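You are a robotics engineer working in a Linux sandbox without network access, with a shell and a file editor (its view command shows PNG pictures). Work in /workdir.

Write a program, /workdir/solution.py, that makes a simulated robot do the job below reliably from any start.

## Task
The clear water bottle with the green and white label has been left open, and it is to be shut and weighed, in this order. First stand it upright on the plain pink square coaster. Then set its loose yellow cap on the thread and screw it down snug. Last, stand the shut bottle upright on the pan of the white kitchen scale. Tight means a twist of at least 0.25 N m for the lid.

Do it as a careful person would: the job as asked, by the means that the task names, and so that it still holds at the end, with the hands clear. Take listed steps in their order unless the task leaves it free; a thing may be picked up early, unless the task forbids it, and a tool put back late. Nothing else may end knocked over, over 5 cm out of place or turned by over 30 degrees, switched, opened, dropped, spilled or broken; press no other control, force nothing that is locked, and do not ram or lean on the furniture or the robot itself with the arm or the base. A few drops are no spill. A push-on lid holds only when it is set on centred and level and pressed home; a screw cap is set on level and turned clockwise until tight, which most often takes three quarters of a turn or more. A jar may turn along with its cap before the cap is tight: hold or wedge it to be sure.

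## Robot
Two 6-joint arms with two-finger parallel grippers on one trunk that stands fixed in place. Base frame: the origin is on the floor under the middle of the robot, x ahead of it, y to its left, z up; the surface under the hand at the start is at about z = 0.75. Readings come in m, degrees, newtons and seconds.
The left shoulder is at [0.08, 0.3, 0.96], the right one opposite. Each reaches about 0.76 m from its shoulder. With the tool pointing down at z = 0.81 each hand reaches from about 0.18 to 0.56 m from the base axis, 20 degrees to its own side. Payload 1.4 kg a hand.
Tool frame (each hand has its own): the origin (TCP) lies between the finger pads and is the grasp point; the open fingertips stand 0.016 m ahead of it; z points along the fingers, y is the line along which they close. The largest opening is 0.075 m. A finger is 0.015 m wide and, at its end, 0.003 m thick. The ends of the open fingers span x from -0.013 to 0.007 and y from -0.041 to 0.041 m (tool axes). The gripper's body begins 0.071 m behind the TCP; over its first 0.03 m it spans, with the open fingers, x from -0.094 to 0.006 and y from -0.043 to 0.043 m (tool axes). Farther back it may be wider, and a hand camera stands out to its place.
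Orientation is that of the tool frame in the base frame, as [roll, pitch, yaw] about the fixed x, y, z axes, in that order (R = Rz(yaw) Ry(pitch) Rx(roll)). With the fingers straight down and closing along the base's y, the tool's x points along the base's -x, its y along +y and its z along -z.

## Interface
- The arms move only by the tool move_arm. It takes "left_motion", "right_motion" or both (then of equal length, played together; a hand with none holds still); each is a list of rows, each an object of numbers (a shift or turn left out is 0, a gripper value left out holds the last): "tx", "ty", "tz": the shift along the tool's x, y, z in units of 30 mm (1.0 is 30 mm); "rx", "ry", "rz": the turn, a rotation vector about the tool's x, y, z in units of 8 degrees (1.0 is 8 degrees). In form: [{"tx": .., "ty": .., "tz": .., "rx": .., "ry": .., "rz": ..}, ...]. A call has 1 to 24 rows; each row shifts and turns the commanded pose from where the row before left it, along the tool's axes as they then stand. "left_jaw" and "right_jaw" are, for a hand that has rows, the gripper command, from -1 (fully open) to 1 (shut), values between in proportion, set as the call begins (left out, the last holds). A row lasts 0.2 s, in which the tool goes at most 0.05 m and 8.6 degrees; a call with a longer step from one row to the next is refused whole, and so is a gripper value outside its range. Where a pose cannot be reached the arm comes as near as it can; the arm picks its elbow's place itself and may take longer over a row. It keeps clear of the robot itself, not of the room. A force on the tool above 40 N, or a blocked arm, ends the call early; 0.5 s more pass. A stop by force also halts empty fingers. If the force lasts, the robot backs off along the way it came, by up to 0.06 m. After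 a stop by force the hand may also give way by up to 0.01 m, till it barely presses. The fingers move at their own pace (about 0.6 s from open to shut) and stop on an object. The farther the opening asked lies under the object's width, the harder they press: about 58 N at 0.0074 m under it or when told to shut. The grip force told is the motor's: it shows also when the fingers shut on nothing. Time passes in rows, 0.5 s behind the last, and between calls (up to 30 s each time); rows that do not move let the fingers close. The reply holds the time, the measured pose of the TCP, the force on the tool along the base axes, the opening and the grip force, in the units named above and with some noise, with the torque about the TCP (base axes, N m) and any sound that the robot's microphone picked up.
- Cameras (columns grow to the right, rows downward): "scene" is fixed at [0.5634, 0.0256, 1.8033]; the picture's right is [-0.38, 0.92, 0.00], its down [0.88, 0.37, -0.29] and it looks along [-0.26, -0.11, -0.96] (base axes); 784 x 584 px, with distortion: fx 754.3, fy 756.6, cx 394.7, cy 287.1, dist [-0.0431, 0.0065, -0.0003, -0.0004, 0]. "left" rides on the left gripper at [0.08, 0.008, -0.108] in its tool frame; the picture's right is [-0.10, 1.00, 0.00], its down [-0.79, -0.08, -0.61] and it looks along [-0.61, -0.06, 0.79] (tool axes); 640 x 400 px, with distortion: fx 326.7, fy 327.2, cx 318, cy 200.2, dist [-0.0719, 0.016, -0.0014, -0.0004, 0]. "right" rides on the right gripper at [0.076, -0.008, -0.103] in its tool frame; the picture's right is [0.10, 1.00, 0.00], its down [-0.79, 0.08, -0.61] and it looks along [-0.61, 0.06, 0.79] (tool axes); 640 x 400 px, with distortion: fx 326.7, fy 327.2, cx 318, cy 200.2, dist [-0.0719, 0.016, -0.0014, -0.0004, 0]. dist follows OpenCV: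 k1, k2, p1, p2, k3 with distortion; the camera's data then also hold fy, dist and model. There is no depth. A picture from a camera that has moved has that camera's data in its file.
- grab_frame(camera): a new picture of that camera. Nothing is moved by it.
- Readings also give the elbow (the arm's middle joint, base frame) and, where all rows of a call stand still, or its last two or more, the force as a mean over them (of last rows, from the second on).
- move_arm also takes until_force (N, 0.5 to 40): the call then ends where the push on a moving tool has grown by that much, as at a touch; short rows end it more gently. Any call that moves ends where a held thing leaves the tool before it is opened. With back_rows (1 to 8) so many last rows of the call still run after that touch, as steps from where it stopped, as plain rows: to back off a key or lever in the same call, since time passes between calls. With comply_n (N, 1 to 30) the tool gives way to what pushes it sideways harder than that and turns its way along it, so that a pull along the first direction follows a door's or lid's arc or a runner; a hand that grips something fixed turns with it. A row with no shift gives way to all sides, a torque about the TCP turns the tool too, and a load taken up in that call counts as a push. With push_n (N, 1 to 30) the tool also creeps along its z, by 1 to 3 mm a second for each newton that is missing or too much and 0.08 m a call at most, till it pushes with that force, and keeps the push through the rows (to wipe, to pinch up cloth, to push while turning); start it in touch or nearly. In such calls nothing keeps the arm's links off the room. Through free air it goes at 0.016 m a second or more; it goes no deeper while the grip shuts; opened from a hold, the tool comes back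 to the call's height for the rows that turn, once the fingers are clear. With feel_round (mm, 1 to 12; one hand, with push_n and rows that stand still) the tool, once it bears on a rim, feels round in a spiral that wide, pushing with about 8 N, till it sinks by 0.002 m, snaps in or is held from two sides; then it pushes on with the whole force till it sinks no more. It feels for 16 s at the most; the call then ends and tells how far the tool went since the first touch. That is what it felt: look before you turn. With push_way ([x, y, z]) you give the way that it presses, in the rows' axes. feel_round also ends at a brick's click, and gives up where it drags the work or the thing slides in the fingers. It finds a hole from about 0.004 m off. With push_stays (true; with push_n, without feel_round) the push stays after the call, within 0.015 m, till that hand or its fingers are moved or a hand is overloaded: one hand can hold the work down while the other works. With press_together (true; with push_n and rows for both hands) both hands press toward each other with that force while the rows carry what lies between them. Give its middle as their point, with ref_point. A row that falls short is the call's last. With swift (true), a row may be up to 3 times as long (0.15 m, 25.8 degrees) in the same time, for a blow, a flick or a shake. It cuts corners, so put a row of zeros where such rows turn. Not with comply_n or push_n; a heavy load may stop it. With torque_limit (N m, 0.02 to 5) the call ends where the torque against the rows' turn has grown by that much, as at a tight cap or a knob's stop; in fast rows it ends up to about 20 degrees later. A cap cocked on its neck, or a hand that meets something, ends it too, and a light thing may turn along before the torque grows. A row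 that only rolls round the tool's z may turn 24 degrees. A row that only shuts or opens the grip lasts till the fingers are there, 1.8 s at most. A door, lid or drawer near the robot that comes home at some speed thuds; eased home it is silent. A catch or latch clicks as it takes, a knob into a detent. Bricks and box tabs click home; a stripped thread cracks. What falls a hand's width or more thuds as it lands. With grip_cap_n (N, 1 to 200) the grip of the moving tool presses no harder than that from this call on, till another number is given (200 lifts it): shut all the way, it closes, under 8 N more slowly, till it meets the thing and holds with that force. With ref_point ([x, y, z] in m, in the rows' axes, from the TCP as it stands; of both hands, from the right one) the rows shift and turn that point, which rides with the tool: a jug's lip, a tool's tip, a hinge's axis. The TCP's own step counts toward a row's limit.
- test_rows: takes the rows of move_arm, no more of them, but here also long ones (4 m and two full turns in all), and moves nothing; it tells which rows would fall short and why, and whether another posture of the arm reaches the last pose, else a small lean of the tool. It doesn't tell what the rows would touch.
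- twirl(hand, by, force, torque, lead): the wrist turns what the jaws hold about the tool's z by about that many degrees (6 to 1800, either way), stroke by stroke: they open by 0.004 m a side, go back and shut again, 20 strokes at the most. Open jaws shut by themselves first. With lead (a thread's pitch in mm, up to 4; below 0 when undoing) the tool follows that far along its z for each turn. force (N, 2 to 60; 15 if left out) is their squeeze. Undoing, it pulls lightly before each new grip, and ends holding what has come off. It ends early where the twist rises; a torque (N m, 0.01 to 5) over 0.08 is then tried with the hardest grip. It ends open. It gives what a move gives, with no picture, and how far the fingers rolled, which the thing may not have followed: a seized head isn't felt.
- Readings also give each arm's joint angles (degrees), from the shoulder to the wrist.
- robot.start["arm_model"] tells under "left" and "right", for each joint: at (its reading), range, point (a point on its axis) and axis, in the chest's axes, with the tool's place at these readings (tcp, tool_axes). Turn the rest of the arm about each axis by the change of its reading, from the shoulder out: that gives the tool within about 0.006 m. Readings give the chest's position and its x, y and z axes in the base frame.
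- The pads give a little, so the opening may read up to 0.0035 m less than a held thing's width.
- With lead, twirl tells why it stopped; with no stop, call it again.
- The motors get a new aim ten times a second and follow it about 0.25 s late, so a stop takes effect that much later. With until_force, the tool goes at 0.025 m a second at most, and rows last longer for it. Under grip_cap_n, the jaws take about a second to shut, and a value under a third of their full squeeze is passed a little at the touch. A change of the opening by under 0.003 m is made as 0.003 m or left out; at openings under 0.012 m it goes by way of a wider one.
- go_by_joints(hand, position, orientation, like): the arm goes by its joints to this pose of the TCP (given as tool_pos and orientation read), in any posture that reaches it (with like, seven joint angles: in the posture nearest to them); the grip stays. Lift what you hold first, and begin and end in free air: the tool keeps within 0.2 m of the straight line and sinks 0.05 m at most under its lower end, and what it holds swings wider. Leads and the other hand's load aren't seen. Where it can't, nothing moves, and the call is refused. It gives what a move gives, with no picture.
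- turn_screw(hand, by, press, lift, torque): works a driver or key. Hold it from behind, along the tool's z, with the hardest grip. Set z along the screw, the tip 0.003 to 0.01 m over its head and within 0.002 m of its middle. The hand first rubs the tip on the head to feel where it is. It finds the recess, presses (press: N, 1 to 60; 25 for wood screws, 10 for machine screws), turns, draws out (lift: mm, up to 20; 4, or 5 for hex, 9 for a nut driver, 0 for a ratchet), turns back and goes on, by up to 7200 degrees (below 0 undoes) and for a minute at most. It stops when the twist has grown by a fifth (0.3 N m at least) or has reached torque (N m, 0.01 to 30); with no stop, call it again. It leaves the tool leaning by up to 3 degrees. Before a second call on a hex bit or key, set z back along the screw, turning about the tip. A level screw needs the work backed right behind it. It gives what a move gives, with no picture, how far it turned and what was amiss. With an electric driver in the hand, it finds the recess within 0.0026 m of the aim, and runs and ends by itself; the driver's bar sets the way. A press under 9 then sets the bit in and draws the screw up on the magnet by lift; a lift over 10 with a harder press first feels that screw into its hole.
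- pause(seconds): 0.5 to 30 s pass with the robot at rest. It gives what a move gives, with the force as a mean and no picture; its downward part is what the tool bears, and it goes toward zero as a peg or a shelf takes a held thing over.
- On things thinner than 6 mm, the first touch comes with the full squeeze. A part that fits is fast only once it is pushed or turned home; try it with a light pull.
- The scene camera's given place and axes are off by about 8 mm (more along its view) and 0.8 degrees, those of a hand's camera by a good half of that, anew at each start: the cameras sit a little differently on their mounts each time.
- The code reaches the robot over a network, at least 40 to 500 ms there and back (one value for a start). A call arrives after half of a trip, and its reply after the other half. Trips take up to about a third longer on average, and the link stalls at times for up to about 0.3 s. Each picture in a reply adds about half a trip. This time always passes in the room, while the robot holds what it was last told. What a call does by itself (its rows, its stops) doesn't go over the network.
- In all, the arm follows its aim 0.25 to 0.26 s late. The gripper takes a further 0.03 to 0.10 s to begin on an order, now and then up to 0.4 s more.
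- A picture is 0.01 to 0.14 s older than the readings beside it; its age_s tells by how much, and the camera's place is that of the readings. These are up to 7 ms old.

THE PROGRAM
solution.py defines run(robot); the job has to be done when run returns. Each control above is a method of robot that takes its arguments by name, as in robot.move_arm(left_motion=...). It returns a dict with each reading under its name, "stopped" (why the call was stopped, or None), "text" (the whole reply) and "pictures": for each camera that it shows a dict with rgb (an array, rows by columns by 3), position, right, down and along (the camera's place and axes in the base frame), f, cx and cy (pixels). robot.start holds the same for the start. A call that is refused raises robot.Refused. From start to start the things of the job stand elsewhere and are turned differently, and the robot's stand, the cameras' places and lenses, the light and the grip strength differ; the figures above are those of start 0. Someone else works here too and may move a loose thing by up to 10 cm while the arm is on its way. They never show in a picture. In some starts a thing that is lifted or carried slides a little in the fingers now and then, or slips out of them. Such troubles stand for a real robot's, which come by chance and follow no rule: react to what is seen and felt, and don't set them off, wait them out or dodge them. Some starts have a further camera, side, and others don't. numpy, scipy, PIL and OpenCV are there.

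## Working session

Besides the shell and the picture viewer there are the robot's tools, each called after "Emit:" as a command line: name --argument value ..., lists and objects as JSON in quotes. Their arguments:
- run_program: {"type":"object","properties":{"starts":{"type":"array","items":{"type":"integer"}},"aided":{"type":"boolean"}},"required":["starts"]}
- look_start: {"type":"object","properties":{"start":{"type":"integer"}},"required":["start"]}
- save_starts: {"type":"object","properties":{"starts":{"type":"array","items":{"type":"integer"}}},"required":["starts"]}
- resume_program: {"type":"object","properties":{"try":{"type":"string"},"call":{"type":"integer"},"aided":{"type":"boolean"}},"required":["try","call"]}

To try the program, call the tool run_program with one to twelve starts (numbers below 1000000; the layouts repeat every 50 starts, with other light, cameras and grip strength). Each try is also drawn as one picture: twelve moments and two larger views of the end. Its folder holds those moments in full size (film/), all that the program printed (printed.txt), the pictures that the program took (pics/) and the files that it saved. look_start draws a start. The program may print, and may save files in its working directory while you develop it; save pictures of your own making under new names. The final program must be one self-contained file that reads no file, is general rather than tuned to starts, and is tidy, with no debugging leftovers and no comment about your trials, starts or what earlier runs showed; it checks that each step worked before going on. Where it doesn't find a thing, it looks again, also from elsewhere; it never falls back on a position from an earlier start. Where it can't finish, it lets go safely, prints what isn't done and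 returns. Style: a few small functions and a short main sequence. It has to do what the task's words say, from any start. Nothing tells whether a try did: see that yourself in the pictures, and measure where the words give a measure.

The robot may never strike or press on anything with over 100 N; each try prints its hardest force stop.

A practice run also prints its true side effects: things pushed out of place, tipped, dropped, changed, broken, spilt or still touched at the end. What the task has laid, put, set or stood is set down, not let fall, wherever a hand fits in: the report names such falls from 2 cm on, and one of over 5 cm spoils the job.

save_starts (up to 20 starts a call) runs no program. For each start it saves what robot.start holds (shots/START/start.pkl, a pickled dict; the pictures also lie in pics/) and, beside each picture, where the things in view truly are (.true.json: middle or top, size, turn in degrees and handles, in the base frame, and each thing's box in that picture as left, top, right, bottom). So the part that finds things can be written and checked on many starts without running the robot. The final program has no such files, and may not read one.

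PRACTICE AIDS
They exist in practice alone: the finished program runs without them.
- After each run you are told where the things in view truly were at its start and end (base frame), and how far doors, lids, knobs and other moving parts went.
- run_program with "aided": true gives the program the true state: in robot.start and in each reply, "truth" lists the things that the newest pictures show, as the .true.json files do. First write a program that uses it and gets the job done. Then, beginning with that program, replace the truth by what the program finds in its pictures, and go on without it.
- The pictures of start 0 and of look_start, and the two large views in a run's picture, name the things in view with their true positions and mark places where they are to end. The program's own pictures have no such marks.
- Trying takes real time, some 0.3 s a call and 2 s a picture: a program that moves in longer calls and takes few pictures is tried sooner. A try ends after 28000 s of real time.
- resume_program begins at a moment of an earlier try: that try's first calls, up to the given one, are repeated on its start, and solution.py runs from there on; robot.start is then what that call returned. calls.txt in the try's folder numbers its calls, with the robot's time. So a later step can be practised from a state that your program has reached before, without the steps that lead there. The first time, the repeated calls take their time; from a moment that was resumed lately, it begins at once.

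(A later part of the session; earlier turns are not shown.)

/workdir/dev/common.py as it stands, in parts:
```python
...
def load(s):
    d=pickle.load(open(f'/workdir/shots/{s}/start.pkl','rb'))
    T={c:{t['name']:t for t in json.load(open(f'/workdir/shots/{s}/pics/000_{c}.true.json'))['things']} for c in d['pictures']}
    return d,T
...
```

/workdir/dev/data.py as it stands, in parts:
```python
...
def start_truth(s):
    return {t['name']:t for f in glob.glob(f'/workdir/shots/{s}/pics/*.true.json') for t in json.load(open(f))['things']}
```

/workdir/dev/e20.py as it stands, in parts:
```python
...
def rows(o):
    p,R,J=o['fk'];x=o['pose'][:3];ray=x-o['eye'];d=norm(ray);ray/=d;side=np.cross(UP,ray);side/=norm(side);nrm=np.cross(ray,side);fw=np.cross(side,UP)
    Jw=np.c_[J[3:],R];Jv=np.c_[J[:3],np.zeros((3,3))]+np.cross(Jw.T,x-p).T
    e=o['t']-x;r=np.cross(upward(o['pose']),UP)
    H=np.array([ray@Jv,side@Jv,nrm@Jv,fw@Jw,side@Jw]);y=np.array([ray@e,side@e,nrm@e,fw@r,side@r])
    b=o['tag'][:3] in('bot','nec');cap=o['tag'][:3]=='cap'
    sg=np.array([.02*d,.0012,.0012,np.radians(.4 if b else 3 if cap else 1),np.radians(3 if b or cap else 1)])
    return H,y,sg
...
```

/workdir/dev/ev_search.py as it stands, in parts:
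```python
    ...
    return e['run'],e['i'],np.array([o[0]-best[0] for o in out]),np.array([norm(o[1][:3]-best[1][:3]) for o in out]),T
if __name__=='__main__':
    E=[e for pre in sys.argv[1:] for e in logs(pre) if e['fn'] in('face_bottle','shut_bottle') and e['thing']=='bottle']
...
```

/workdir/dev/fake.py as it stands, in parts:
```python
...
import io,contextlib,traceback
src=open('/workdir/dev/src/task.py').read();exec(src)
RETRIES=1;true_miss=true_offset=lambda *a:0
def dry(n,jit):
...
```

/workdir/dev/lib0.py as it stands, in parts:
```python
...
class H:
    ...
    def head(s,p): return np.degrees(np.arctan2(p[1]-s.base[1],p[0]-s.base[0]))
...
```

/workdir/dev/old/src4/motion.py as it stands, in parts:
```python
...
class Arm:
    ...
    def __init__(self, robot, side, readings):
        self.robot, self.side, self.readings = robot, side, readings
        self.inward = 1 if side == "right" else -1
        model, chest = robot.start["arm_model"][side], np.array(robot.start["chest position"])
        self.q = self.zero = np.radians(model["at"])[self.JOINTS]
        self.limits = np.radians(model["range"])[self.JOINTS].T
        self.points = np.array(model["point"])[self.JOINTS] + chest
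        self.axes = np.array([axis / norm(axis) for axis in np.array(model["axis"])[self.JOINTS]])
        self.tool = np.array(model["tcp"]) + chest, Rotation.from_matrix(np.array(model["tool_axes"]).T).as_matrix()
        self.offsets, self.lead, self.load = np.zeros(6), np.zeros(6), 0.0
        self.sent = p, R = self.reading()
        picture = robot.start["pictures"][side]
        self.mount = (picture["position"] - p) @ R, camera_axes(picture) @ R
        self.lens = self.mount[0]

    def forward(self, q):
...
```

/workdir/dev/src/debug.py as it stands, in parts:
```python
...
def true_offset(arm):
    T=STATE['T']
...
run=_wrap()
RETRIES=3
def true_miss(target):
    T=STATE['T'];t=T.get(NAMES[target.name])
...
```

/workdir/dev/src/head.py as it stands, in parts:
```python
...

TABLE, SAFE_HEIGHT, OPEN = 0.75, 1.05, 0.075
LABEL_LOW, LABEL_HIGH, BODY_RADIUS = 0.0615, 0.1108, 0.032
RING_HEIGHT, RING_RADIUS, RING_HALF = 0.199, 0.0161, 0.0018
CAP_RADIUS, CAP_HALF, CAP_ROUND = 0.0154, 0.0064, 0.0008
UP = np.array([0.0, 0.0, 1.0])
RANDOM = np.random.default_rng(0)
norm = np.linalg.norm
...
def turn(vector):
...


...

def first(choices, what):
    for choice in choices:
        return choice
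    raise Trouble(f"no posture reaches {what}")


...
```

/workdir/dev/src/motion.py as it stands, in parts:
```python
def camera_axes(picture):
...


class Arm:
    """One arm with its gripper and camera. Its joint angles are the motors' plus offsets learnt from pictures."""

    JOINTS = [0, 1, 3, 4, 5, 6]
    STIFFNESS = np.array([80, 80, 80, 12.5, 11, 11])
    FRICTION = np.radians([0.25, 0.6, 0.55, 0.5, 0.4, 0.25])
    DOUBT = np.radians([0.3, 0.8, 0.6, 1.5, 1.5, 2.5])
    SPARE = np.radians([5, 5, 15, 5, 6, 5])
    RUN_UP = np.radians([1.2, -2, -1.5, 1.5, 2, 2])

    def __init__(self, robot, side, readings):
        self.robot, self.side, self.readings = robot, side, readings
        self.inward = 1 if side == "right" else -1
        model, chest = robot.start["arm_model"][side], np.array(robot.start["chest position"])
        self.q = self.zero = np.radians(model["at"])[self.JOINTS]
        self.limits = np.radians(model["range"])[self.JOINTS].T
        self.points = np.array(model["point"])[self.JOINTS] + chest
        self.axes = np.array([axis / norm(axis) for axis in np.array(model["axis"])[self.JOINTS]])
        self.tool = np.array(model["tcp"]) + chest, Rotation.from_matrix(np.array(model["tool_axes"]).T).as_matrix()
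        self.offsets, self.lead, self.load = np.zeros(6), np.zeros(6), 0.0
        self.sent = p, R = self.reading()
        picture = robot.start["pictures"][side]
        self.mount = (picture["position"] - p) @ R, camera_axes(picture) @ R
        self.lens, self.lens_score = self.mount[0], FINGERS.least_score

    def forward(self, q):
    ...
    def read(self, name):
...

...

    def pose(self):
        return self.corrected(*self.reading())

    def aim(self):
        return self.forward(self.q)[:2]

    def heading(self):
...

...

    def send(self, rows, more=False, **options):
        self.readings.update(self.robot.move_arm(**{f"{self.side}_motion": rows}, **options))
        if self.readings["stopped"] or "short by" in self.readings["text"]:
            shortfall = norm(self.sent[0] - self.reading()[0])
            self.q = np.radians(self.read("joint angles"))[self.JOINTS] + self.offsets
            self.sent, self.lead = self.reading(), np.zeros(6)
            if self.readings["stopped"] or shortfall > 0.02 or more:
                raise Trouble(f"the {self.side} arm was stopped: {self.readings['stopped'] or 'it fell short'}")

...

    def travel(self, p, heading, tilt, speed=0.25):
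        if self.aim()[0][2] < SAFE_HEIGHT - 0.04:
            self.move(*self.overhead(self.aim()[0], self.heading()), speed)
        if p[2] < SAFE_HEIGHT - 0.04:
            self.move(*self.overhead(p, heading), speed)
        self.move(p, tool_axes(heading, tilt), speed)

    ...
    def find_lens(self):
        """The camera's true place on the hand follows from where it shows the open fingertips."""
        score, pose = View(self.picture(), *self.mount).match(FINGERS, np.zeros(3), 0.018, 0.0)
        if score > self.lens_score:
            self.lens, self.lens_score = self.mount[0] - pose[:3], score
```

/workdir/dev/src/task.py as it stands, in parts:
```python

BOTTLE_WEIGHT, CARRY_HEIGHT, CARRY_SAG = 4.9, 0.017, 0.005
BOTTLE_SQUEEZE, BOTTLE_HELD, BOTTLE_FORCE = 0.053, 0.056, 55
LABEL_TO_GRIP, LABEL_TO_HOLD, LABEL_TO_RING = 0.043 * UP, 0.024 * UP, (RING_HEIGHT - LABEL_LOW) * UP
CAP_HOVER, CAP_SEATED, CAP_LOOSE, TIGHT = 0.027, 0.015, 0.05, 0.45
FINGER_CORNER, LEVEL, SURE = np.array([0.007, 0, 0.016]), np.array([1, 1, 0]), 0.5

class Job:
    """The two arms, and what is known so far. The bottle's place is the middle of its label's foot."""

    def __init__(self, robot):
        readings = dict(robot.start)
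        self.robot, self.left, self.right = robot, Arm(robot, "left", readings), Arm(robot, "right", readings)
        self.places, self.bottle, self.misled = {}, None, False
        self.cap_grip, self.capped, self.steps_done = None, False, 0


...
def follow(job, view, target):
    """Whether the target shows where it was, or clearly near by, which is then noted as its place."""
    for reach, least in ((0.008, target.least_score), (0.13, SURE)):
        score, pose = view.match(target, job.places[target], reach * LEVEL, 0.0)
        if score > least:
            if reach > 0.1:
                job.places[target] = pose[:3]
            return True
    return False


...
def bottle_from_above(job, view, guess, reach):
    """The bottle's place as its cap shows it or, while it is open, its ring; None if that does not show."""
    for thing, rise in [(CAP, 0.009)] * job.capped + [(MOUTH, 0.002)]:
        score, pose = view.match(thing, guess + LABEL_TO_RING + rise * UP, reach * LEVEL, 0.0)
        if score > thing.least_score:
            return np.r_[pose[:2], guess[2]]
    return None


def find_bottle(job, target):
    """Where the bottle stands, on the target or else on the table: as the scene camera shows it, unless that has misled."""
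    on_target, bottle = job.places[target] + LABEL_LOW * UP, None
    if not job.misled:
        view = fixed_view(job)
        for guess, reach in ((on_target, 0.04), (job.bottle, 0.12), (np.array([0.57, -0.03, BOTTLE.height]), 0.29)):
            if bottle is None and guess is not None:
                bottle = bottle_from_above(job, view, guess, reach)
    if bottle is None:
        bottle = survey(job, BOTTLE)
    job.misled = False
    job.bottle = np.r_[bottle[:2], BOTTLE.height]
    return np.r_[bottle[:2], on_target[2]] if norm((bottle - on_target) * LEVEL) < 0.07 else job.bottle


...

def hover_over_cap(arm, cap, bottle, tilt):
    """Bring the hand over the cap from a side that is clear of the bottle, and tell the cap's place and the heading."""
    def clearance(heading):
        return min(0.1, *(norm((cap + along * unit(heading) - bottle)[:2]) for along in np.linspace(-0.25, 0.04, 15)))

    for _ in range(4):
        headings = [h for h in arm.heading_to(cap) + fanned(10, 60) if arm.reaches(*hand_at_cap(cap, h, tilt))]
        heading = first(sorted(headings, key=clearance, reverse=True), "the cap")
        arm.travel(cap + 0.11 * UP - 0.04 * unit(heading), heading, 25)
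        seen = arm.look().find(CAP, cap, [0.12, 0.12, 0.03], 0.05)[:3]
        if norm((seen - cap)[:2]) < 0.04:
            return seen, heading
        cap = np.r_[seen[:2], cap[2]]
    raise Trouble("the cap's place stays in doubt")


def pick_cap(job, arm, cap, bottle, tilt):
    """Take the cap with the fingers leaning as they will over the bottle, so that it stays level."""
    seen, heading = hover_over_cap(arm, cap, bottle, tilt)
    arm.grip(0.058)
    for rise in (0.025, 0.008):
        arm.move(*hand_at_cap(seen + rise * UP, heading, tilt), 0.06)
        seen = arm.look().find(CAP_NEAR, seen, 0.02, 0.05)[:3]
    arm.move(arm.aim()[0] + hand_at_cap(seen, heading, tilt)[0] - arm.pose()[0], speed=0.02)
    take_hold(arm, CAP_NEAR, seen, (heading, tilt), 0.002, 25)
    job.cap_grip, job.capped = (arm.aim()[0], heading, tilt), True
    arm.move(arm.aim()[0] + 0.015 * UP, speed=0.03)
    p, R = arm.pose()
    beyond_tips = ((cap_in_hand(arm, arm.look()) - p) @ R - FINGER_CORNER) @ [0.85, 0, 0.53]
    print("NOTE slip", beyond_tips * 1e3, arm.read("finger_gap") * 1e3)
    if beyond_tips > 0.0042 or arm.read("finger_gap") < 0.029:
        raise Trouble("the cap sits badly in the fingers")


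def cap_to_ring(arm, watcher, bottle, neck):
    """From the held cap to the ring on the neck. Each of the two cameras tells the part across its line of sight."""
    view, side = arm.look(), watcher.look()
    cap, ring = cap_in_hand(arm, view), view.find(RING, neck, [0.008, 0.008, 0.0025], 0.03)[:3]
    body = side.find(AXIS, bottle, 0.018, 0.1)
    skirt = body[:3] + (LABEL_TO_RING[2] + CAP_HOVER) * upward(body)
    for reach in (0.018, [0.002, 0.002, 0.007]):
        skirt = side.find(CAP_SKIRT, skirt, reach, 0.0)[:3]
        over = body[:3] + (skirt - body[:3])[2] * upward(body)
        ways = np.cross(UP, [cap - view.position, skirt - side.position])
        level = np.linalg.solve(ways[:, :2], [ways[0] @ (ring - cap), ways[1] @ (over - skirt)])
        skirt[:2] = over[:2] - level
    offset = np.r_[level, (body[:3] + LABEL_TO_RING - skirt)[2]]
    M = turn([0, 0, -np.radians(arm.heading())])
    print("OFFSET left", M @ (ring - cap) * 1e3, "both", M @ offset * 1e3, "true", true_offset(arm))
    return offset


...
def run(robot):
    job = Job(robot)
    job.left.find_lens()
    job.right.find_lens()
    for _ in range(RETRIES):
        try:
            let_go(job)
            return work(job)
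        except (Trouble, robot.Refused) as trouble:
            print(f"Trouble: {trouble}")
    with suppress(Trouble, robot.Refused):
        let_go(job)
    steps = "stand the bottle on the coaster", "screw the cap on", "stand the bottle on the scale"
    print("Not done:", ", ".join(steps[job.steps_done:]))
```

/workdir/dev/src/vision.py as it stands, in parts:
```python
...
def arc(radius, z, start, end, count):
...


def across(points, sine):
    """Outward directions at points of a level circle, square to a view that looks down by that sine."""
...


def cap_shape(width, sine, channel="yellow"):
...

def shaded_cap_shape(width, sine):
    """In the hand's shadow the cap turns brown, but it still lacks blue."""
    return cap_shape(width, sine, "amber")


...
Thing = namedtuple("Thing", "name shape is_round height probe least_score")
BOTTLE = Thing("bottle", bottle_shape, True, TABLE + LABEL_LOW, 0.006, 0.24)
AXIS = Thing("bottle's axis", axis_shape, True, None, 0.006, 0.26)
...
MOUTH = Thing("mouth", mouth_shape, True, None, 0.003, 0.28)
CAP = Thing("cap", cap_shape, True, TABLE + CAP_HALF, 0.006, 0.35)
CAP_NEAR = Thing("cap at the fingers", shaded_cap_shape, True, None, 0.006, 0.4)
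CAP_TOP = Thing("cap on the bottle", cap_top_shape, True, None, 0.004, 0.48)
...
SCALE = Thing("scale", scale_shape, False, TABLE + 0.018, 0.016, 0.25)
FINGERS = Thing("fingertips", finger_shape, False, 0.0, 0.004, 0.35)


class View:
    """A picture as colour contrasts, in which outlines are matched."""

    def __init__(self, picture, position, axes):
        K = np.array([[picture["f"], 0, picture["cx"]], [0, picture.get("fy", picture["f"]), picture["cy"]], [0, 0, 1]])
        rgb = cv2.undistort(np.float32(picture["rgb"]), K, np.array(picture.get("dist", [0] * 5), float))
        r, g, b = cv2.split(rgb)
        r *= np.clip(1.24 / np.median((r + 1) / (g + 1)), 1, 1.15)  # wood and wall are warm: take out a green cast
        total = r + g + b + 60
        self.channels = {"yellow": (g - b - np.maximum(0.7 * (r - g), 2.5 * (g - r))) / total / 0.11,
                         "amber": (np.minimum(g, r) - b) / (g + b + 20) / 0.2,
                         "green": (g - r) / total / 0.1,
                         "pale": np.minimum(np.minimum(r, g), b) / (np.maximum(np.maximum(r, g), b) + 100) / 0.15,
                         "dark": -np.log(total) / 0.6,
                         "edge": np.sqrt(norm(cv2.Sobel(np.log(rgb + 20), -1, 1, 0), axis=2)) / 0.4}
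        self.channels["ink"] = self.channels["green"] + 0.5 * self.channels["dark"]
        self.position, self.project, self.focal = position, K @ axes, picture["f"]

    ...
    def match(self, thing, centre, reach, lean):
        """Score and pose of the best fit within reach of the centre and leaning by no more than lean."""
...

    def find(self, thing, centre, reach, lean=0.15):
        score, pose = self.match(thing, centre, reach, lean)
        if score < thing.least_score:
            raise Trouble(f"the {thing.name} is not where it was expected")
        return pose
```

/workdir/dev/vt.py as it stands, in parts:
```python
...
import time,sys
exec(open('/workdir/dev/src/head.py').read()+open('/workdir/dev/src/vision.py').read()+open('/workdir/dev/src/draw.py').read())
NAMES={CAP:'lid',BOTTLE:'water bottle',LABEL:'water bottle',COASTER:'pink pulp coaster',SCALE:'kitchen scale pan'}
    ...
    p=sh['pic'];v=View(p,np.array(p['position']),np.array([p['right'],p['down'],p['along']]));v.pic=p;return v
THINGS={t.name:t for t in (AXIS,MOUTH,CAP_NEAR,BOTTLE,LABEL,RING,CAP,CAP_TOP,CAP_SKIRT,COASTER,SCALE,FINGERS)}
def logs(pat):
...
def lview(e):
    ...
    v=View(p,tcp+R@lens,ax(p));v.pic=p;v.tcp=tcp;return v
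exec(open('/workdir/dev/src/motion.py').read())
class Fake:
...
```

View /tmp/m.png

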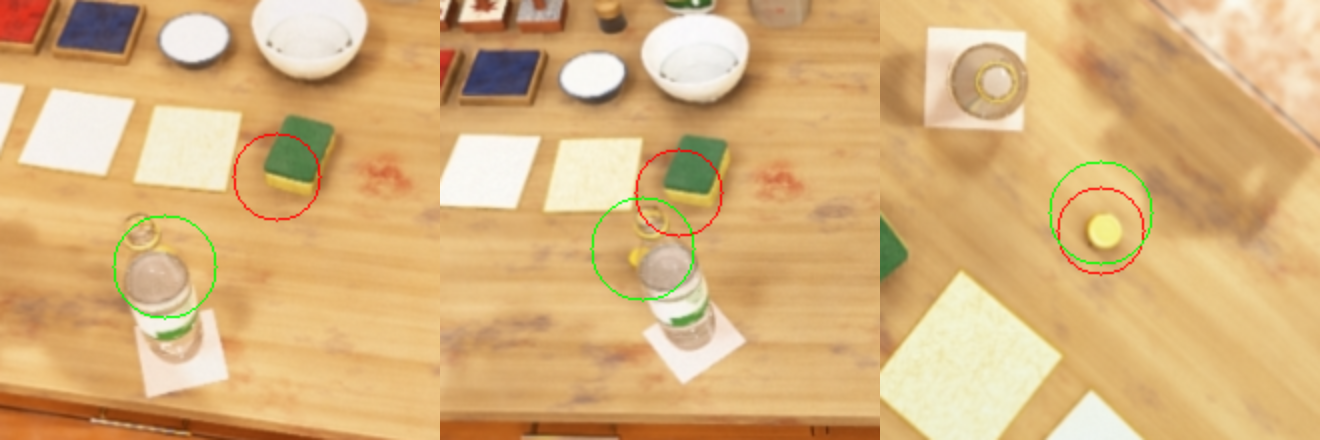

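```bash
cd /workdir; cat > dev/ev_cap.py <<'EOF'
import sys;sys.path.insert(0,'/workdir/dev')
from vt import *
from multiprocessing import Pool
cv2.setNumThreads(1)
np.set_printoptions(precision=2,suppress=True,linewidth=200)
def face(width,sine,ch='yellow'):
    top=arc(.006,CAP_HALF,0,315,8);out=arc(CAP_RADIUS+.003,0,0,315,8)
    return [(ch,top,out+width*across(out,sine)+CAP_HALF*UP*-np.sign(out[:,:1]))]
def quarters(width,sine):
    g=[]
    for a in (0,90,180,270):
        r=arc(CAP_RADIUS,0,a,a+90,5);n=across(r,sine);z=-CAP_HALF*UP*np.clip(r[:,:1]/.005,-1,1)
        g.append(('yellow',.5*r+CAP_HALF*UP,r+z+(width+.002)*n))
    return g
mk=lambda f:CAP._replace(shape=f)
V=[CAP,mk(lambda w,s:cap_shape(w,s)+face(w,s)),mk(lambda w,s:cap_shape(w,s)+quarters(w,s))]
def f(e):
    v=lview(e);hand=e['cam'] in('left','right');out=[]
    for t in V:
        out.append([v.match(t,np.r_[c[:2],CAP.height],[r,r,.03*hand],.08*hand)[0] for c,r in((e['T']['lid']['centre'],.06 if hand else .035),(e['T']['sponge']['centre'],.07))])
    return e['run'],e['cam'],e['fn'],np.array(out),norm(np.subtract(e['T']['lid']['centre'],e['T']['sponge']['centre']))
if __name__=='__main__':
    E={}
    for e in logs('03'):
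        if e['thing']=='cap' and e['fn'] in('survey','pick_cap','hover_over_cap'): E.setdefault((e['run'][3:],e['cam']),e)
    with Pool(2) as P: R=P.map(f,list(E.values()))
    pickle.dump(R,open('/tmp/cap.pkl','wb'))
    for cam in('scene','side','right','left'):
        r=[x for x in R if x[1]==cam]
        if not r: continue
        print(cam,len(r))
        for k in range(len(V)): print('  true',np.sort([x[3][k,0] for x in r])[:6],'med %.2f'%np.median([x[3][k,0] for x in r]),'sponge',np.sort([x[3][k,1] for x in r if x[4]>.125])[-6:])
EOF
time python3 dev/ev_cap.py
```

```text
scene 39
  true [0.21 0.43 0.44 0.53 0.55 0.55] med 0.65 sponge [0.48 0.48 0.48 0.49 0.49 0.5 ]
  true [0.22 0.44 0.45 0.54 0.55 0.56] med 0.65 sponge [0.46 0.47 0.47 0.48 0.48 0.49]
  true [0.23 0.45 0.46 0.55 0.56 0.56] med 0.66 sponge [0.46 0.47 0.48 0.48 0.48 0.49]
side 2
  true [0.5  0.66] med 0.58 sponge [0.32 0.33]
  true [0.51 0.67] med 0.59 sponge [0.32 0.34]
  true [0.52 0.67] med 0.59 sponge [0.32 0.33]
right 1
  true [0.58] med 0.58 sponge [0.43]
  true [0.58] med 0.58 sponge [0.43]
  true [0.57] med 0.57 sponge [0.44]
left 39
  true [0.38 0.65 0.65 0.66 0.66 0.66] med 0.69 sponge [0.35 0.44 0.5  0.51 0.53 0.55]
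  true [0.37 0.65 0.66 0.67 0.67 0.67] med 0.69 sponge [0.36 0.45 0.51 0.52 0.55 0.56]
  true [0.36 0.67 0.67 0.68 0.69 0.69] med 0.71 sponge [0.39 0.49 0.53 0.55 0.56 0.58]
real	3m43.454s
user	7m13.683s
sys	0m0.805s
```

```bash
cd /workdir; python3 - <<'EOF'
p='dev/ev_cap.py';t=open(p).read()
t=t.replace("V=[CAP,mk(lambda w,s:cap_shape(w,s)+face(w,s)),mk(lambda w,s:cap_shape(w,s)+quarters(w,s))]","V=[mk(lambda w,s,c=c:cap_shape(w,s,c)) for c in 'abc']")
t=t.replace("out=[]\n","out=[];C=v.channels;g=cv2.blur(C['green'],(5,5));C['a']=np.maximum(C['yellow'],0);C['b']=C['a']*(cv2.dilate(g,np.ones((31,31)))<.7);C['c']=C['a']*(cv2.dilate(g,np.ones((31,31)))<.4)\n")
t+="    print([(x[0],x[1],x[3][:,0]) for x in R if x[3][:,0].min()<.45])\n"
open(p,'w').write(t)
EOF
time python3 dev/ev_cap.py
```

```text
scene 39
  true [0.21 0.43 0.44 0.53 0.55 0.55] med 0.65 sponge [0.41 0.42 0.44 0.44 0.46 0.46]
  true [0.21 0.43 0.44 0.53 0.55 0.55] med 0.65 sponge [0.2  0.2  0.21 0.22 0.23 0.27]
  true [0.21 0.43 0.44 0.53 0.55 0.55] med 0.65 sponge [0.2  0.2  0.2  0.2  0.23 0.28]
side 2
  true [0.5  0.66] med 0.58 sponge [0.19 0.21]
  true [0.5  0.66] med 0.58 sponge [0.06 0.06]
  true [0.5  0.66] med 0.58 sponge [0.03 0.06]
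right 1
  true [0.58] med 0.58 sponge [0.41]
  true [0.61] med 0.61 sponge [0.55]
  true [0.61] med 0.61 sponge [0.15]
left 39
  true [0.38 0.64 0.65 0.66 0.66 0.66] med 0.69 sponge [0.31 0.42 0.49 0.5  0.52 0.54]
  true [0.38 0.64 0.66 0.66 0.66 0.66] med 0.68 sponge [0.26 0.26 0.28 0.29 0.41 0.43]
  true [0.38 0.64 0.65 0.66 0.66 0.66] med 0.69 sponge [0.22 0.23 0.24 0.25 0.26 0.29]
[('033s19', 'scene', array([0.21, 0.21, 0.21], dtype=float32)), ('034s34', 'scene', array([0.43, 0.43, 0.43], dtype=float32)), ('034s39', 'scene', array([0.44, 0.44, 0.44], dtype=float32)), ('036s61', 'left', array([0.38, 0.38, 0.38], dtype=float32))]
real	3m11.477s
user	6m10.656s
sys	0m1.688s
```

```bash
cd /workdir; cat > /tmp/t.py <<'EOF'
import sys;sys.path.insert(0,'/workdir/dev')
from vt import *
np.set_printoptions(precision=2,suppress=True,linewidth=200)
R={}
def at(v,c,r):
    g=cv2.dilate(cv2.blur(v.channels['green'],(5,5)),np.ones((r,r)));y=v.project@(np.array(c)-v.position);u,w=(y[:2]/y[2]).astype(int)
    return g[w,u] if 0<=u<g.shape[1] and 0<=w<g.shape[0] else np.nan
for e in logs('03'):
    if e['thing']=='cap' and e['fn'] in('survey','pick_cap','hover_over_cap') and e['score']>.5:
        v=lview(e);R.setdefault(e['cam'],[]).append((at(v,e['pose'][:3],61),at(v,e['T']['sponge']['centre'],31)))
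for k,r in R.items():
    r=np.array(r);print(k,len(r),'near cap',np.sort(r[:,0])[-8:],'sponge',np.sort(r[:,1])[:8])
EOF
python3 /tmp/t.py
```

```text
scene 43 near cap [-0.03 -0.03 -0.02 -0.01 -0.01  0.55  0.67  0.73] sponge [1.25 1.26 1.27 1.36 1.44 1.44 1.44 1.45]
left 53 near cap [-0.11 -0.08 -0.08 -0.07 -0.02  0.    0.    0.01] sponge [-0.28 -0.19 -0.18 -0.15  0.11  0.31  0.44  0.8 ]
side 2 near cap [-0.26 -0.24] sponge [1.59 1.88]
right 4 near cap [1.6  1.6  1.6  1.62] sponge [0.63 0.64 0.65 0.66]
```

```bash
cd /workdir/dev; mkdir -p old/src7; cp src/*.py old/src7/; python3 - <<'EOF'
import re
def sub(t,a,b,n=1):
    assert t.count(a)>=1,a
    return t.replace(a,b) if n==0 else t.replace(a,b,n)
p='src/head.py';t=open(p).read()
t=sub(t,'''TABLE, SAFE_HEIGHT, OPEN = 0.75, 1.05, 0.075
LABEL_LOW,''','''TABLE, SAFE_HEIGHT, OPEN = 0.75, 1.05, 0.075

# Sizes of the bottle and its cap in m, heights from the bottle's foot
LABEL_LOW,''')
t=sub(t,'''0.0008
UP = np.array([0.0, 0.0, 1.0])''','''0.0008

UP, LEVEL = np.array([0.0, 0.0, 1.0]), np.array([1.0, 1.0, 0.0])''')
t=sub(t,'''def first(choices, what):
''','''def first(choices, what):
    """The first of some postures, if there is one."""
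''')
open(p,'w').write(t)

p='src/vision.py';t=open(p).read()
t=sub(t,'''def shaded_cap_shape''','''def loose_cap_shape(width, sine):
    """The cap on the table, told from other yellow things by having no green next to it."""
    return cap_shape(width, sine, "plain yellow")


def shaded_cap_shape''')
t=sub(t,'''CAP = Thing("cap", cap_shape, True, TABLE + CAP_HALF, 0.006, 0.35)
''','''CAP = Thing("cap", loose_cap_shape, True, TABLE + CAP_HALF, 0.006, 0.35)
CAP_AFAR = Thing("cap from above", cap_shape, True, None, 0.006, 0.35)
''')
t=sub(t,'''        self.position, self.project''','''        greenery = cv2.dilate(cv2.blur(self.channels["green"], (5, 5)), np.ones((31, 31)))
        self.channels["plain yellow"] = np.maximum(self.channels["yellow"], 0) * (greenery < 0.4)
        self.position, self.project''')
t=sub(t,'''0.004, 0.35)


class View''','''0.004, 0.35)
SURE = 0.5  # a score that leaves no doubt


class View''')
t=sub(t,'''    def find(self, thing, centre, reach, lean=0.15):
''','''    def find(self, thing, centre, reach, lean):
''')
open(p,'w').write(t)

p='src/motion.py';t=open(p).read()
t=sub(t,'''    STIFFNESS = np.array([80, 80, 80, 12.5, 11, 11])
    FRICTION = np.radians([0.25, 0.6, 0.55, 0.5, 0.4, 0.25])
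    DOUBT = np.radians([0.3, 0.8, 0.6, 1.5, 1.5, 2.5])
    SPARE = np.radians([5, 5, 15, 5, 6, 5])
    RUN_UP = np.radians([1.2, -2, -1.5, 1.5, 2, 2])
''','''    STIFFNESS = np.array([80, 80, 80, 12.5, 11, 11])  # N m per radian
    FRICTION = np.radians([0.25, 0.6, 0.55, 0.5, 0.4, 0.25])  # by how much each joint trails its command
    DOUBT = np.radians([0.3, 0.8, 0.6, 1.5, 1.5, 2.5])  # by how much each reading may be off
    SPARE = np.radians([5, 5, 15, 5, 6, 5])  # room kept to the ends of each range
    RUN_UP = np.radians([1.2, -2, -1.5, 1.5, 2, 2])  # the detour of a fine shift
''')
t=sub(t,'''        self.lens, self.lens_score = self.mount[0], FINGERS.least_score
''','''        self.lens = self.mount[0]
''')
t=sub(t,'''        if score > self.lens_score:
            self.lens, self.lens_score = self.mount[0] - pose[:3], score''','''        if score > FINGERS.least_score:
            self.lens = self.mount[0] - pose[:3]''')
t=sub(t,'''    def pose(self):
''','''    def pose(self):
        """Where the tool is."""
''')
t=sub(t,'''    def aim(self):
''','''    def aim(self):
        """Where the tool was told to be."""
''')
t=sub(t,'''    def send(self, rows, more=False, **options):
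''','''    def send(self, rows, more=False, **options):
        """Run rows. Where they end early, as at a knock or when a held thing slips out, the step is given up."""
''')
t=sub(t,'''    def travel(self, p, heading, tilt, speed=0.25):
''','''    def travel(self, p, heading, tilt, speed=0.25):
        """Go up, across and down."""
''')
open(p,'w').write(t)

p='src/task.py';t=open(p).read()
t=re.sub(r'\n *print\("(MISS|WAY|OFFSET|REGRIP|PLAN|NOTE)[^\n]*','',t)
t=sub(t,"    M = turn([0, 0, -np.radians(arm.heading())])\n","")
t=sub(t,'''    offset = np.r_[level, (body[:3] + LABEL_TO_RING - skirt)[2]]
    return offset''','''    return np.r_[level, (body[:3] + LABEL_TO_RING - skirt)[2]]''')
a=t.index("BOTTLE_WEIGHT,");b=t.index("class Job")
t=t[:a]+'''BOTTLE_WEIGHT, BOTTLE_FORCE = 4.9, 55  # N
BOTTLE_SQUEEZE, BOTTLE_HELD, CAP_FREE = 0.053, 0.056, 0.05  # openings of the fingers
CARRY_HEIGHT, CARRY_SAG = 0.017, 0.005
LABEL_TO_GRIP, LABEL_TO_HOLD, LABEL_TO_RING = 0.043 * UP, 0.024 * UP, (RING_HEIGHT - LABEL_LOW) * UP
CAP_HOVER, CAP_SEATED = 0.027, 0.015  # heights of the cap's middle over the ring
FINGER_CORNER = np.array([0.007, 0, 0.016])
TIGHT = 0.45  # N m as read: the 0.25 asked for, and the joints' friction on top
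ROUNDS = 8


'''+t[b:]
t=sub(t,"CAP_LOOSE","CAP_FREE",0)
t=sub(t,"range(RETRIES)","range(ROUNDS)")
t=sub(t,"[(CAP, 0.009)]","[(CAP_AFAR, 0.009)]")
t=sub(t,"(0.13, SURE)","(0.13, 0.43)")
t=sub(t,'''        for guess, reach in ((on_target, 0.04), (job.bottle, 0.12), (np.array([0.57, -0.03, BOTTLE.height]), 0.29)):''',
'''        ahead = np.array([0.56, 0, BOTTLE.height])
        for guess, reach in ((on_target, 0.04), (job.bottle, 0.12), (ahead, 0.3)):''')
open(p,'w').write(t)

p='src/debug.py';t=open(p).read()
t=sub(t,"NAMES={","NAMES={'cap from above':'lid',")
t=sub(t,"RETRIES=3\n",'''ROUNDS=4
_c2r,_fb=cap_to_ring,find_bottle
def cap_to_ring(arm,*a):
    o=_c2r(arm,*a);M=turn([0,0,-np.radians(arm.heading())]);print("OFFSET left",M@o*1e3,"both",M@o*1e3,"true",true_offset(arm));return o
def find_bottle(job,target):
    b=_fb(job,target);print("MISS",(job.places[target]-b)[:2]*1e3,true_miss(target));return b
''')
open(p,'w').write(t)
for p,a,b in(('vt.py','(AXIS,MOUTH,','(CAP_AFAR,AXIS,MOUTH,'),('fake.py','RETRIES=1','ROUNDS=1')):
    t=open(p).read();open(p,'w').write(sub(t,a,b))
EOF
bash build.sh head.py vision.py motion.py task.py; python3 -m pyflakes ../solution.py 2>&1 | head; python3 fake.py 0.015 | tail -3; cat src/task.py | sed -n '1,30p;215,420p'; awk 'length>120' ../solution.py | wc -l; wc -l ../solution.py
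```

```text
python3.13: No module named pyflakes
jitter 0.015



BOTTLE_WEIGHT, BOTTLE_FORCE = 4.9, 55  # N
BOTTLE_SQUEEZE, BOTTLE_HELD, CAP_FREE = 0.053, 0.056, 0.05  # openings of the fingers
CARRY_HEIGHT, CARRY_SAG = 0.017, 0.005
LABEL_TO_GRIP, LABEL_TO_HOLD, LABEL_TO_RING = 0.043 * UP, 0.024 * UP, (RING_HEIGHT - LABEL_LOW) * UP
CAP_HOVER, CAP_SEATED = 0.027, 0.015  # heights of the cap's middle over the ring
FINGER_CORNER = np.array([0.007, 0, 0.016])
TIGHT = 0.45  # N m as read: the 0.25 asked for, and the joints' friction on top
ROUNDS = 8


class Job:
    """The two arms, and what is known so far. The bottle's place is the middle of its label's foot."""

    def __init__(self, robot):
        readings = dict(robot.start)
        self.robot, self.left, self.right = robot, Arm(robot, "left", readings), Arm(robot, "right", readings)
        self.places, self.bottle, self.misled = {}, None, False
        self.cap_grip, self.capped, self.steps_done = None, False, 0


# Looking for things

def fixed_view(job, camera="scene"):
    picture = job.robot.grab_frame(camera=camera)["pictures"][camera]
    return View(picture, np.array(picture["position"]), camera_axes(picture))


def views(job, fixed):
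    return cap - 0.003 * unit(heading) - depth * UP - R @ FINGER_CORNER, R


def plan_stroke(arm, neck, limit):
    """The first heading, the tilt and the angle of the longest clockwise stroke in reach that begins under the limit."""
    plans, shifts = [], (0.01 * UP, 0.04 * UP + 0.008 * unit(arm.heading_to(neck)))
    for tilt in (30, 35, 40, 45, 50):
        headings = [heading for heading in arm.heading_to(neck) + np.arange(-45, 46, 5) if heading < limit
                    and all(arm.reaches(*hand_at_cap(neck + shift, heading, tilt), 0.7) for shift in shifts)]
        if len(headings) > 3:
            plans.append((min(round(np.ptp(headings)), 40), -tilt, max(headings), min(np.ptp(headings), 60)))
    _, tilt, heading, angle = first(sorted(plans, reverse=True), "the neck")
    return heading, -tilt, angle


def cap_in_hand(arm, view):
    p, R = arm.pose()
    return view.find(CAP_NEAR, p + R @ [0.003, 0, 0.016], 0.012, 0.05)[:3]


def take_hold(arm, thing, cap, posture, depth, force):
    """Centre the open fingers on the cap, shut them, and tell where the cap is."""
    for attempt in range(6):
        seen = arm.look().find(thing, cap, [0.015, 0.015, 0.007], 0.02)[:3]
        cap = seen if norm(seen - cap) > 0.005 else (seen + cap) / 2
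        error = hand_at_cap(cap, *posture, depth)[0] - arm.pose()[0]
        if norm(error[:2]) < 0.0028 and abs(error[2]) < 0.0022 + 0.0003 * attempt:
            break
        arm.nudge(error * (1 if norm(error) > 0.006 else 0.8))
    if not 0.026 < arm.grip(0.0, force) < 0.035:
        raise Trouble("the fingers missed the cap")
    return cap


def hover_over_cap(arm, cap, bottle, tilt):
    """Bring the hand over the cap from a side that is clear of the bottle, and tell the cap's place and the heading."""
    def clearance(heading):
        return min(0.1, *(norm((cap + along * unit(heading) - bottle)[:2]) for along in np.linspace(-0.25, 0.04, 15)))

    for _ in range(4):
        headings = [h for h in arm.heading_to(cap) + fanned(10, 60) if arm.reaches(*hand_at_cap(cap, h, tilt))]
        heading = first(sorted(headings, key=clearance, reverse=True), "the cap")
        arm.travel(cap + 0.11 * UP - 0.04 * unit(heading), heading, 25)
        seen = arm.look().find(CAP, cap, [0.12, 0.12, 0.03], 0.05)[:3]
        if norm((seen - cap)[:2]) < 0.04:
            return seen, heading
        cap = np.r_[seen[:2], cap[2]]
    raise Trouble("the cap's place stays in doubt")


def pick_cap(job, arm, cap, bottle, tilt):
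    """Take the cap with the fingers leaning as they will over the bottle, so that it stays level."""
    seen, heading = hover_over_cap(arm, cap, bottle, tilt)
    arm.grip(0.058)
    for rise in (0.025, 0.008):
        arm.move(*hand_at_cap(seen + rise * UP, heading, tilt), 0.06)
        seen = arm.look().find(CAP_NEAR, seen, 0.02, 0.05)[:3]
    arm.move(arm.aim()[0] + hand_at_cap(seen, heading, tilt)[0] - arm.pose()[0], speed=0.02)
    take_hold(arm, CAP_NEAR, seen, (heading, tilt), 0.002, 25)
    job.cap_grip, job.capped = (arm.aim()[0], heading, tilt), True
    arm.move(arm.aim()[0] + 0.015 * UP, speed=0.03)
    p, R = arm.pose()
    beyond_tips = ((cap_in_hand(arm, arm.look()) - p) @ R - FINGER_CORNER) @ [0.85, 0, 0.53]
    if beyond_tips > 0.0042 or arm.read("finger_gap") < 0.029:
        raise Trouble("the cap sits badly in the fingers")


def cap_to_ring(arm, watcher, bottle, neck):
    """From the held cap to the ring on the neck. Each of the two cameras tells the part across its line of sight."""
    view, side = arm.look(), watcher.look()
    cap, ring = cap_in_hand(arm, view), view.find(RING, neck, [0.008, 0.008, 0.0025], 0.03)[:3]
    body = side.find(AXIS, bottle, 0.018, 0.1)
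    skirt = body[:3] + (LABEL_TO_RING[2] + CAP_HOVER) * upward(body)
    for reach in (0.018, [0.002, 0.002, 0.007]):
        skirt = side.find(CAP_SKIRT, skirt, reach, 0.0)[:3]
        over = body[:3] + (skirt - body[:3])[2] * upward(body)
        ways = np.cross(UP, [cap - view.position, skirt - side.position])
        level = np.linalg.solve(ways[:, :2], [ways[0] @ (ring - cap), ways[1] @ (over - skirt)])
        skirt[:2] = over[:2] - level
    return np.r_[level, (body[:3] + LABEL_TO_RING - skirt)[2]]


def seat_cap(arm, watcher, bottle, neck, heading, tilt):
    """Centre the cap over the neck and lower it. If it stays on the rim, make up for its drift on the way down, and try again."""
    arm.travel(hand_at_cap(neck + (CAP_HOVER + 0.008) * UP, heading, tilt)[0], heading, tilt, 0.12)
    neck = arm.look().find(RING, neck, [0.015, 0.015, 0.008], 0.03)[:3]
    drifts = [-0.0007 * unit(heading)]
    for descent in range(10):
        lead = (np.mean(drifts, axis=0) + 0.0001 * descent * RANDOM.normal(size=3)) * LEVEL + CAP_HOVER * UP
        for attempt in range(12):
            above = cap_to_ring(arm, watcher, bottle, neck)
            error = above + lead
            if norm(error[:2]) < 0.0007 + 0.0001 * attempt and abs(error[2]) < 0.004:
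                break
            arm.nudge(error * (1 if norm(error) > 0.006 else 0.75))
        drop = (CAP_HOVER - error[2] - CAP_SEATED + 0.002) * UP
        arm.move(arm.aim()[0] - drop, speed=0.012)
        below = cap_to_ring(arm, watcher, bottle, neck)
        if norm(below[:2]) < 0.003 and -below[2] < CAP_SEATED + 0.003:
            return
        drifts.append(np.clip(below - above, -0.0025, 0.0025))
        arm.nudge(drop)
    raise Trouble("the cap does not go onto the neck")


def screw_down(arm, cap, heading, tilt, angle):
    """Turn the cap clockwise, stroke by stroke, till the twist on the hand shows that it is tight."""
    steps = int(angle / 10)
    for turned in np.arange(0, 900, angle):
        cap = take_hold(arm, CAP_TOP, cap, (heading, tilt), 0.004, 25 if turned < 450 else 35)
        pivot = cap + arm.aim()[0] - arm.pose()[0]
        for _ in range(steps):
            arm.swing(pivot, -angle / steps)
            if arm.read("torque")[2] > TIGHT:
                return
        arm.grip(CAP_FREE)
        arm.swing(pivot, angle)
    raise Trouble("the cap does not come tight")


def shut_bottle(job, bottle):
    holder, turner = job.right, job.left
    limit = side_pose(holder, bottle)[0] - 50
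    heading, tilt, _ = plan_stroke(turner, bottle + LABEL_TO_RING, limit)
    turner.travel(*stand_off(turner, bottle, 1.06 - 0.003 * tilt, (0.1, 0.08, 0.13), heading + fanned(10, 40), (tilt,)))
    neck = turner.sight(BOTTLE, bottle, 0.07) + LABEL_TO_RING
    heading, tilt, angle = plan_stroke(turner, neck, limit)
    job.capped = job.capped and bool(turner.look().match(CAP_TOP, neck + 0.012 * UP, [0.008, 0.008, 0.005], 0.03)[0] > SURE)
    turner.park()
    cap = None if job.capped else survey(job, CAP)
    bottle = face_bottle(holder, bottle)
    if job.capped:
        turner.grip(CAP_FREE)
        turner.travel(hand_at_cap(neck + CAP_HOVER * UP, heading, tilt)[0], heading, tilt)
    else:
        pick_cap(job, turner, cap, bottle, tilt)
        seat_cap(turner, holder, bottle, neck, heading, tilt)
        job.cap_grip = None
        turner.grip(CAP_FREE)
    grasp_bottle(holder, bottle, LABEL_TO_HOLD)
    screw_down(turner, neck + CAP_SEATED * UP, heading, tilt, angle)
    turner.grip(OPEN)
    turner.park()
    back_off(holder)
    holder.park()


def let_go(job):
    """Put down what the hands still hold, and draw them back."""
    for arm in (job.left, job.right):
        gap = arm.read("finger_gap")
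        if job.cap_grip and arm is job.left and gap > 0.026:
            if norm(arm.aim()[0] - job.cap_grip[0]) > 0.03:
                arm.travel(job.cap_grip[0] + 0.02 * UP, *job.cap_grip[1:], 0.12)
            arm.move(job.cap_grip[0], speed=0.02)
            job.capped = False
        if arm.load and gap > BOTTLE_HELD:
            set_down(arm, 0.02)
        job.cap_grip, arm.load = None, 0.0
        if arm.aim()[1][2, 2] > -0.45:
            back_off(arm)
        arm.grip(OPEN)
        arm.park()


def work(job):
    if job.steps_done < 2:
        job.steps_done = 0
        bottle = stand_on(job, COASTER, 0.01)
        job.steps_done = 1
        shut_bottle(job, bottle)
        job.steps_done = 2
    stand_on(job, SCALE, 0.025)


def run(robot):
    job = Job(robot)
    job.left.find_lens()
    job.right.find_lens()
    for _ in range(ROUNDS):
        try:
            let_go(job)
            return work(job)
        except (Trouble, robot.Refused) as trouble:
            print(f"Trouble: {trouble}")
    with suppress(Trouble, robot.Refused):
        let_go(job)
    steps = "stand the bottle on the coaster", "screw the cap on", "stand the bottle on the scale"
    print("Not done:", ", ".join(steps[job.steps_done:]))
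16
878 ../solution.py
```

```bash
cd /workdir; cat > /tmp/t.py <<'EOF'
import sys;sys.path.insert(0,'/workdir/dev')
from vt import *
from multiprocessing import Pool
cv2.setNumThreads(1)
np.set_printoptions(precision=2,suppress=True,linewidth=200)
def f(n):
    p=pickle.load(open(f'/workdir/shots/{n}/start.pkl','rb'))['pictures']['scene'];v=View(p,np.array(p['position']),camera_axes(p));T=start_truth(n)
    s,pose=v.match(MOUTH,np.array([.56,0,TABLE+RING_HEIGHT+.002]),.3*LEVEL,0)
    s2,p2=v.match(CAP,np.r_[.5,0,CAP.height],[.3,.48,0],0)
    return n,s,norm((pose[:3]-T['water bottle']['centre'])[:2]),s2,norm((p2[:3]-T['lid']['centre'])[:2]) if 'lid' in T else 9
with Pool(2) as P: R=np.array(P.map(f,range(40)))
print('mouth ok',np.sort(R[R[:,2]<.04,1])[:6],'bad',R[R[:,2]>=.04][:,:3]);print('cap ok',np.sort(R[R[:,4]<.04,3])[:6],'bad',R[R[:,4]>=.04][:,[0,3,4]])
EOF
python3 /tmp/t.py
```

```text
mouth ok [0.37 0.37 0.38 0.38 0.38 0.38] bad []
cap ok [0.33 0.56 0.6  0.6  0.61 0.62] bad [[21.    0.22  0.23]]
```

```bash
cd /workdir; awk 'length>120 {print FILENAME":"FNR": "$0}' dev/src/head.py dev/src/vision.py dev/src/motion.py dev/src/task.py | cut -c9-; sed -n '85,205p' dev/src/task.py
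```

```text
vision.py:21:     edges += [(np.linspace([0, s * CAP_RADIUS, -0.8 * CAP_HALF], [0, s * CAP_RADIUS, 0.6 * CAP_HALF], 6), np.array([0, s, 0])) for s in (-1, 1)]
vision.py:44:     sides = [("amber", side(s * (RING_RADIUS - inset), top), side(s * (RING_RADIUS + width), top)) for s, top in ((-1, 0.3), (1, -0.2))]
vision.py:53:     return [("amber", band - (RING_HALF - inset) * UP, band - (RING_HALF + width) * UP), ("amber", ends - inset * wide, ends + width * wide)]
vision.py:64:     return np.vstack([np.linspace([0.003, y, low], [0.003, y, high], 7) for y in (BODY_RADIUS + beyond, -BODY_RADIUS - beyond)])
vision.py:104:     groups = box_edges(0.11, 0.085, 0.025, width) + [("dark", button + arc(0.006, 0, 0, 315, 8), button + arc(0.016, 0, 0, 315, 8))]
vision.py:205:         centre, reach = np.r_[centre, 0, 0, 0], np.r_[reach * np.ones(3), 2 * np.pi * (thing in (COASTER, SCALE)), lean, lean]
vision.py:209:         fits += self.search(thing, pose, np.minimum(reach, [0.015, 0.015, 0.01, 0.1, 0.08, 0.08]), bounds, thing.probe / 2.5)
motion.py:182:         """Where a thing is. Its height is known and it stands level, so what it shows otherwise is the joints' error."""
task.py:87:     """Where the bottle stands, on the target or else on the table: as the scene camera shows it, unless that has misled."""
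task.py:104:     spots = ((np.r_[point[:2], height] - back * unit(heading), heading, tilt) for back in backs for heading in headings for tilt in tilts)
task.py:144:         arm.move(first((p for p in spots if arm.reaches(p + 0.04 * UP + 0.002 * unit(heading), R, 0)), "the bottle"), R, 0.06)
task.py:156:     """Take the held bottle to just over the target, in stages that make up for slides in the fingers and for a moved target."""
task.py:199:         arm = first((arm for arm in (job.right, job.left) if all(any(side_poses(arm, point)) for point in (bottle, place))), "the bottle")
task.py:219:     """The first heading, the tilt and the angle of the longest clockwise stroke in reach that begins under the limit."""
task.py:298:     """Centre the cap over the neck and lower it. If it stays on the rim, make up for its drift on the way down, and try again."""
task.py:342:     job.capped = job.capped and bool(turner.look().match(CAP_TOP, neck + 0.012 * UP, [0.008, 0.008, 0.005], 0.03)[0] > SURE)

def find_bottle(job, target):
    """Where the bottle stands, on the target or else on the table: as the scene camera shows it, unless that has misled."""
    on_target, bottle = job.places[target] + LABEL_LOW * UP, None
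    if not job.misled:
        view = fixed_view(job)
        ahead = np.array([0.56, 0, BOTTLE.height])
        for guess, reach in ((on_target, 0.04), (job.bottle, 0.12), (ahead, 0.3)):
            if bottle is None and guess is not None:
                bottle = bottle_from_above(job, view, guess, reach)
    if bottle is None:
        bottle = survey(job, BOTTLE)
    job.misled = False
    job.bottle = np.r_[bottle[:2], BOTTLE.height]
    return np.r_[bottle[:2], on_target[2]] if norm((bottle - on_target) * LEVEL) < 0.07 else job.bottle


def stand_off(arm, point, height, backs, headings, tilts):
    """The first posture in reach that faces a point from some way back."""
    spots = ((np.r_[point[:2], height] - back * unit(heading), heading, tilt) for back in backs for heading in headings for tilt in tilts)
    return first((spot for spot in spots if arm.reaches(spot[0], tool_axes(*spot[1:]))), "a place to look from")


# The bottle

def side_poses(arm, point, tilts=(76, 82, 87)):
    """Headings and tilts with which the hand can come at the bottle, take it and lift it, the best first."""
    point = np.r_[point[:2], BOTTLE.height] + LABEL_TO_GRIP
    for margin, beyond in ((1.0, 0.01), (0.3, -0.008)):
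        for tilt in tilts if beyond > 0 else tilts[::-1]:
            for heading in arm.heading_to(point) + arm.inward * fanned(5, 70):
                shifts = 0.05 * UP + beyond * unit(heading), -0.06 * unit(heading)
                if all(arm.reaches(point + shift, tool_axes(heading, tilt), margin) for shift in shifts):
                    yield heading, tilt


def side_pose(*where):
    return first(side_poses(*where), "the bottle from the side")


def face_bottle(arm, bottle):
    """Look at the bottle from above, then from low down till all of it is in view, and tell where it is."""
    for look in range(4):
        height, nearest, tilts = (bottle[2] + 0.135, 0.135, (50,)) if look else (1.04, 0.17, (22, 29, 36))
        headings = side_pose(arm, bottle)[0] + arm.inward * fanned(10, 40)
        arm.travel(*stand_off(arm, bottle, height, nearest + np.arange(0, 0.2, 0.02), headings, tilts))
        expected, bottle = bottle - arm.aim()[0], arm.sight(BOTTLE, bottle, 0.12)
        if norm(bottle - arm.aim()[0] - expected) < 0.017 * look:
            return bottle
    raise Trouble("the bottle's place stays in doubt")


def grasp_bottle(arm, bottle, rise):
    heading, tilt = side_pose(arm, bottle)
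    R = tool_axes(heading, tilt)
    arm.move(bottle + rise - 0.06 * unit(heading), R)
    bottle = arm.sight(LABEL, bottle, 0.06)
    for back in (0.03, 0.0):
        spots = (bottle + rise - (back + short) * unit(heading) for short in np.arange(0, 0.011, 0.002))
        arm.move(first((p for p in spots if arm.reaches(p + 0.04 * UP + 0.002 * unit(heading), R, 0)), "the bottle"), R, 0.06)
        bottle = arm.look().find(LABEL, bottle, [0.012, 0.012, 0.005], 0.12)[:3]
    if not BOTTLE_HELD < arm.grip(BOTTLE_SQUEEZE, BOTTLE_FORCE) < 0.068:
        raise Trouble("the fingers missed the bottle")
    return tilt


def label_in_hand(arm):
    return arm.look().find(LABEL, arm.pose()[0] - LABEL_TO_GRIP - 0.01 * UP, [0.015, 0.015, 0.025], 0.14)[:3]


def carry(job, arm, target, tilt):
    """Take the held bottle to just over the target, in stages that make up for slides in the fingers and for a moved target."""
    height, shift = target.height + CARRY_HEIGHT + LABEL_LOW, np.zeros(3)
    label = label_in_hand(arm)
    arm.load = BOTTLE_WEIGHT
    arm.move(arm.aim()[0] + (height + CARRY_SAG - label[2]) * UP, speed=0.04)
    for _ in range(10):
        label, view = label_in_hand(arm) - CARRY_SAG * UP, fixed_view(job)
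        seen = bottle_from_above(job, view, label + shift, 0.05)
        shift = shift if seen is None else seen - label
        job.bottle = np.r_[(label + shift)[:2], BOTTLE.height]
        follow(job, view, target)
        way = (job.places[target] - label - shift) * LEVEL
        if norm(way) < 0.005:
            break
        p = arm.pose()[0] + way * min(1, 0.11 / norm(way)) + (height - label[2]) * UP
        arm.move(p, tool_axes(side_pose(arm, p, (tilt,))[0] if norm(way) > 0.02 else arm.heading(), tilt), 0.025)
    return label_in_hand(arm)[2] - LABEL_LOW - target.height


def set_down(arm, drop):
    """Lower the bottle, then stop bearing its weight till the hand sinks no more."""
    arm.move(arm.aim()[0] - drop * UP, speed=0.025)
    arm.load = 0.0
    for _ in range(5):
        p = arm.pose()[0]
        arm.move(p)
        if p[2] - arm.pose()[0][2] < 0.004:
            return


def back_off(arm):
    away = -unit(arm.heading())
    arm.grip(OPEN)
    arm.move_toward(arm.pose()[0] + 0.06 * away, None, 0.05)
    arm.move_toward(arm.aim()[0] + 0.06 * UP + 0.04 * away, 55, 0.12)


def stand_on(job, target, tolerance):
    """Move the bottle till it is seen standing in the middle of the target, and tell where it stands."""
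    for attempt in range(4):
        place, bottle = find_target(job, target), find_bottle(job, target)
        if norm((place - bottle) * LEVEL) < tolerance * (1 + attempt / 4):
            return bottle
        arm = first((arm for arm in (job.right, job.left) if all(any(side_poses(arm, point)) for point in (bottle, place))), "the bottle")
        job.misled = True
        bottle = face_bottle(arm, bottle)
        job.misled = False
        tilt = grasp_bottle(arm, bottle, LABEL_TO_GRIP)
        set_down(arm, carry(job, arm, target, tilt))
        back_off(arm)
```

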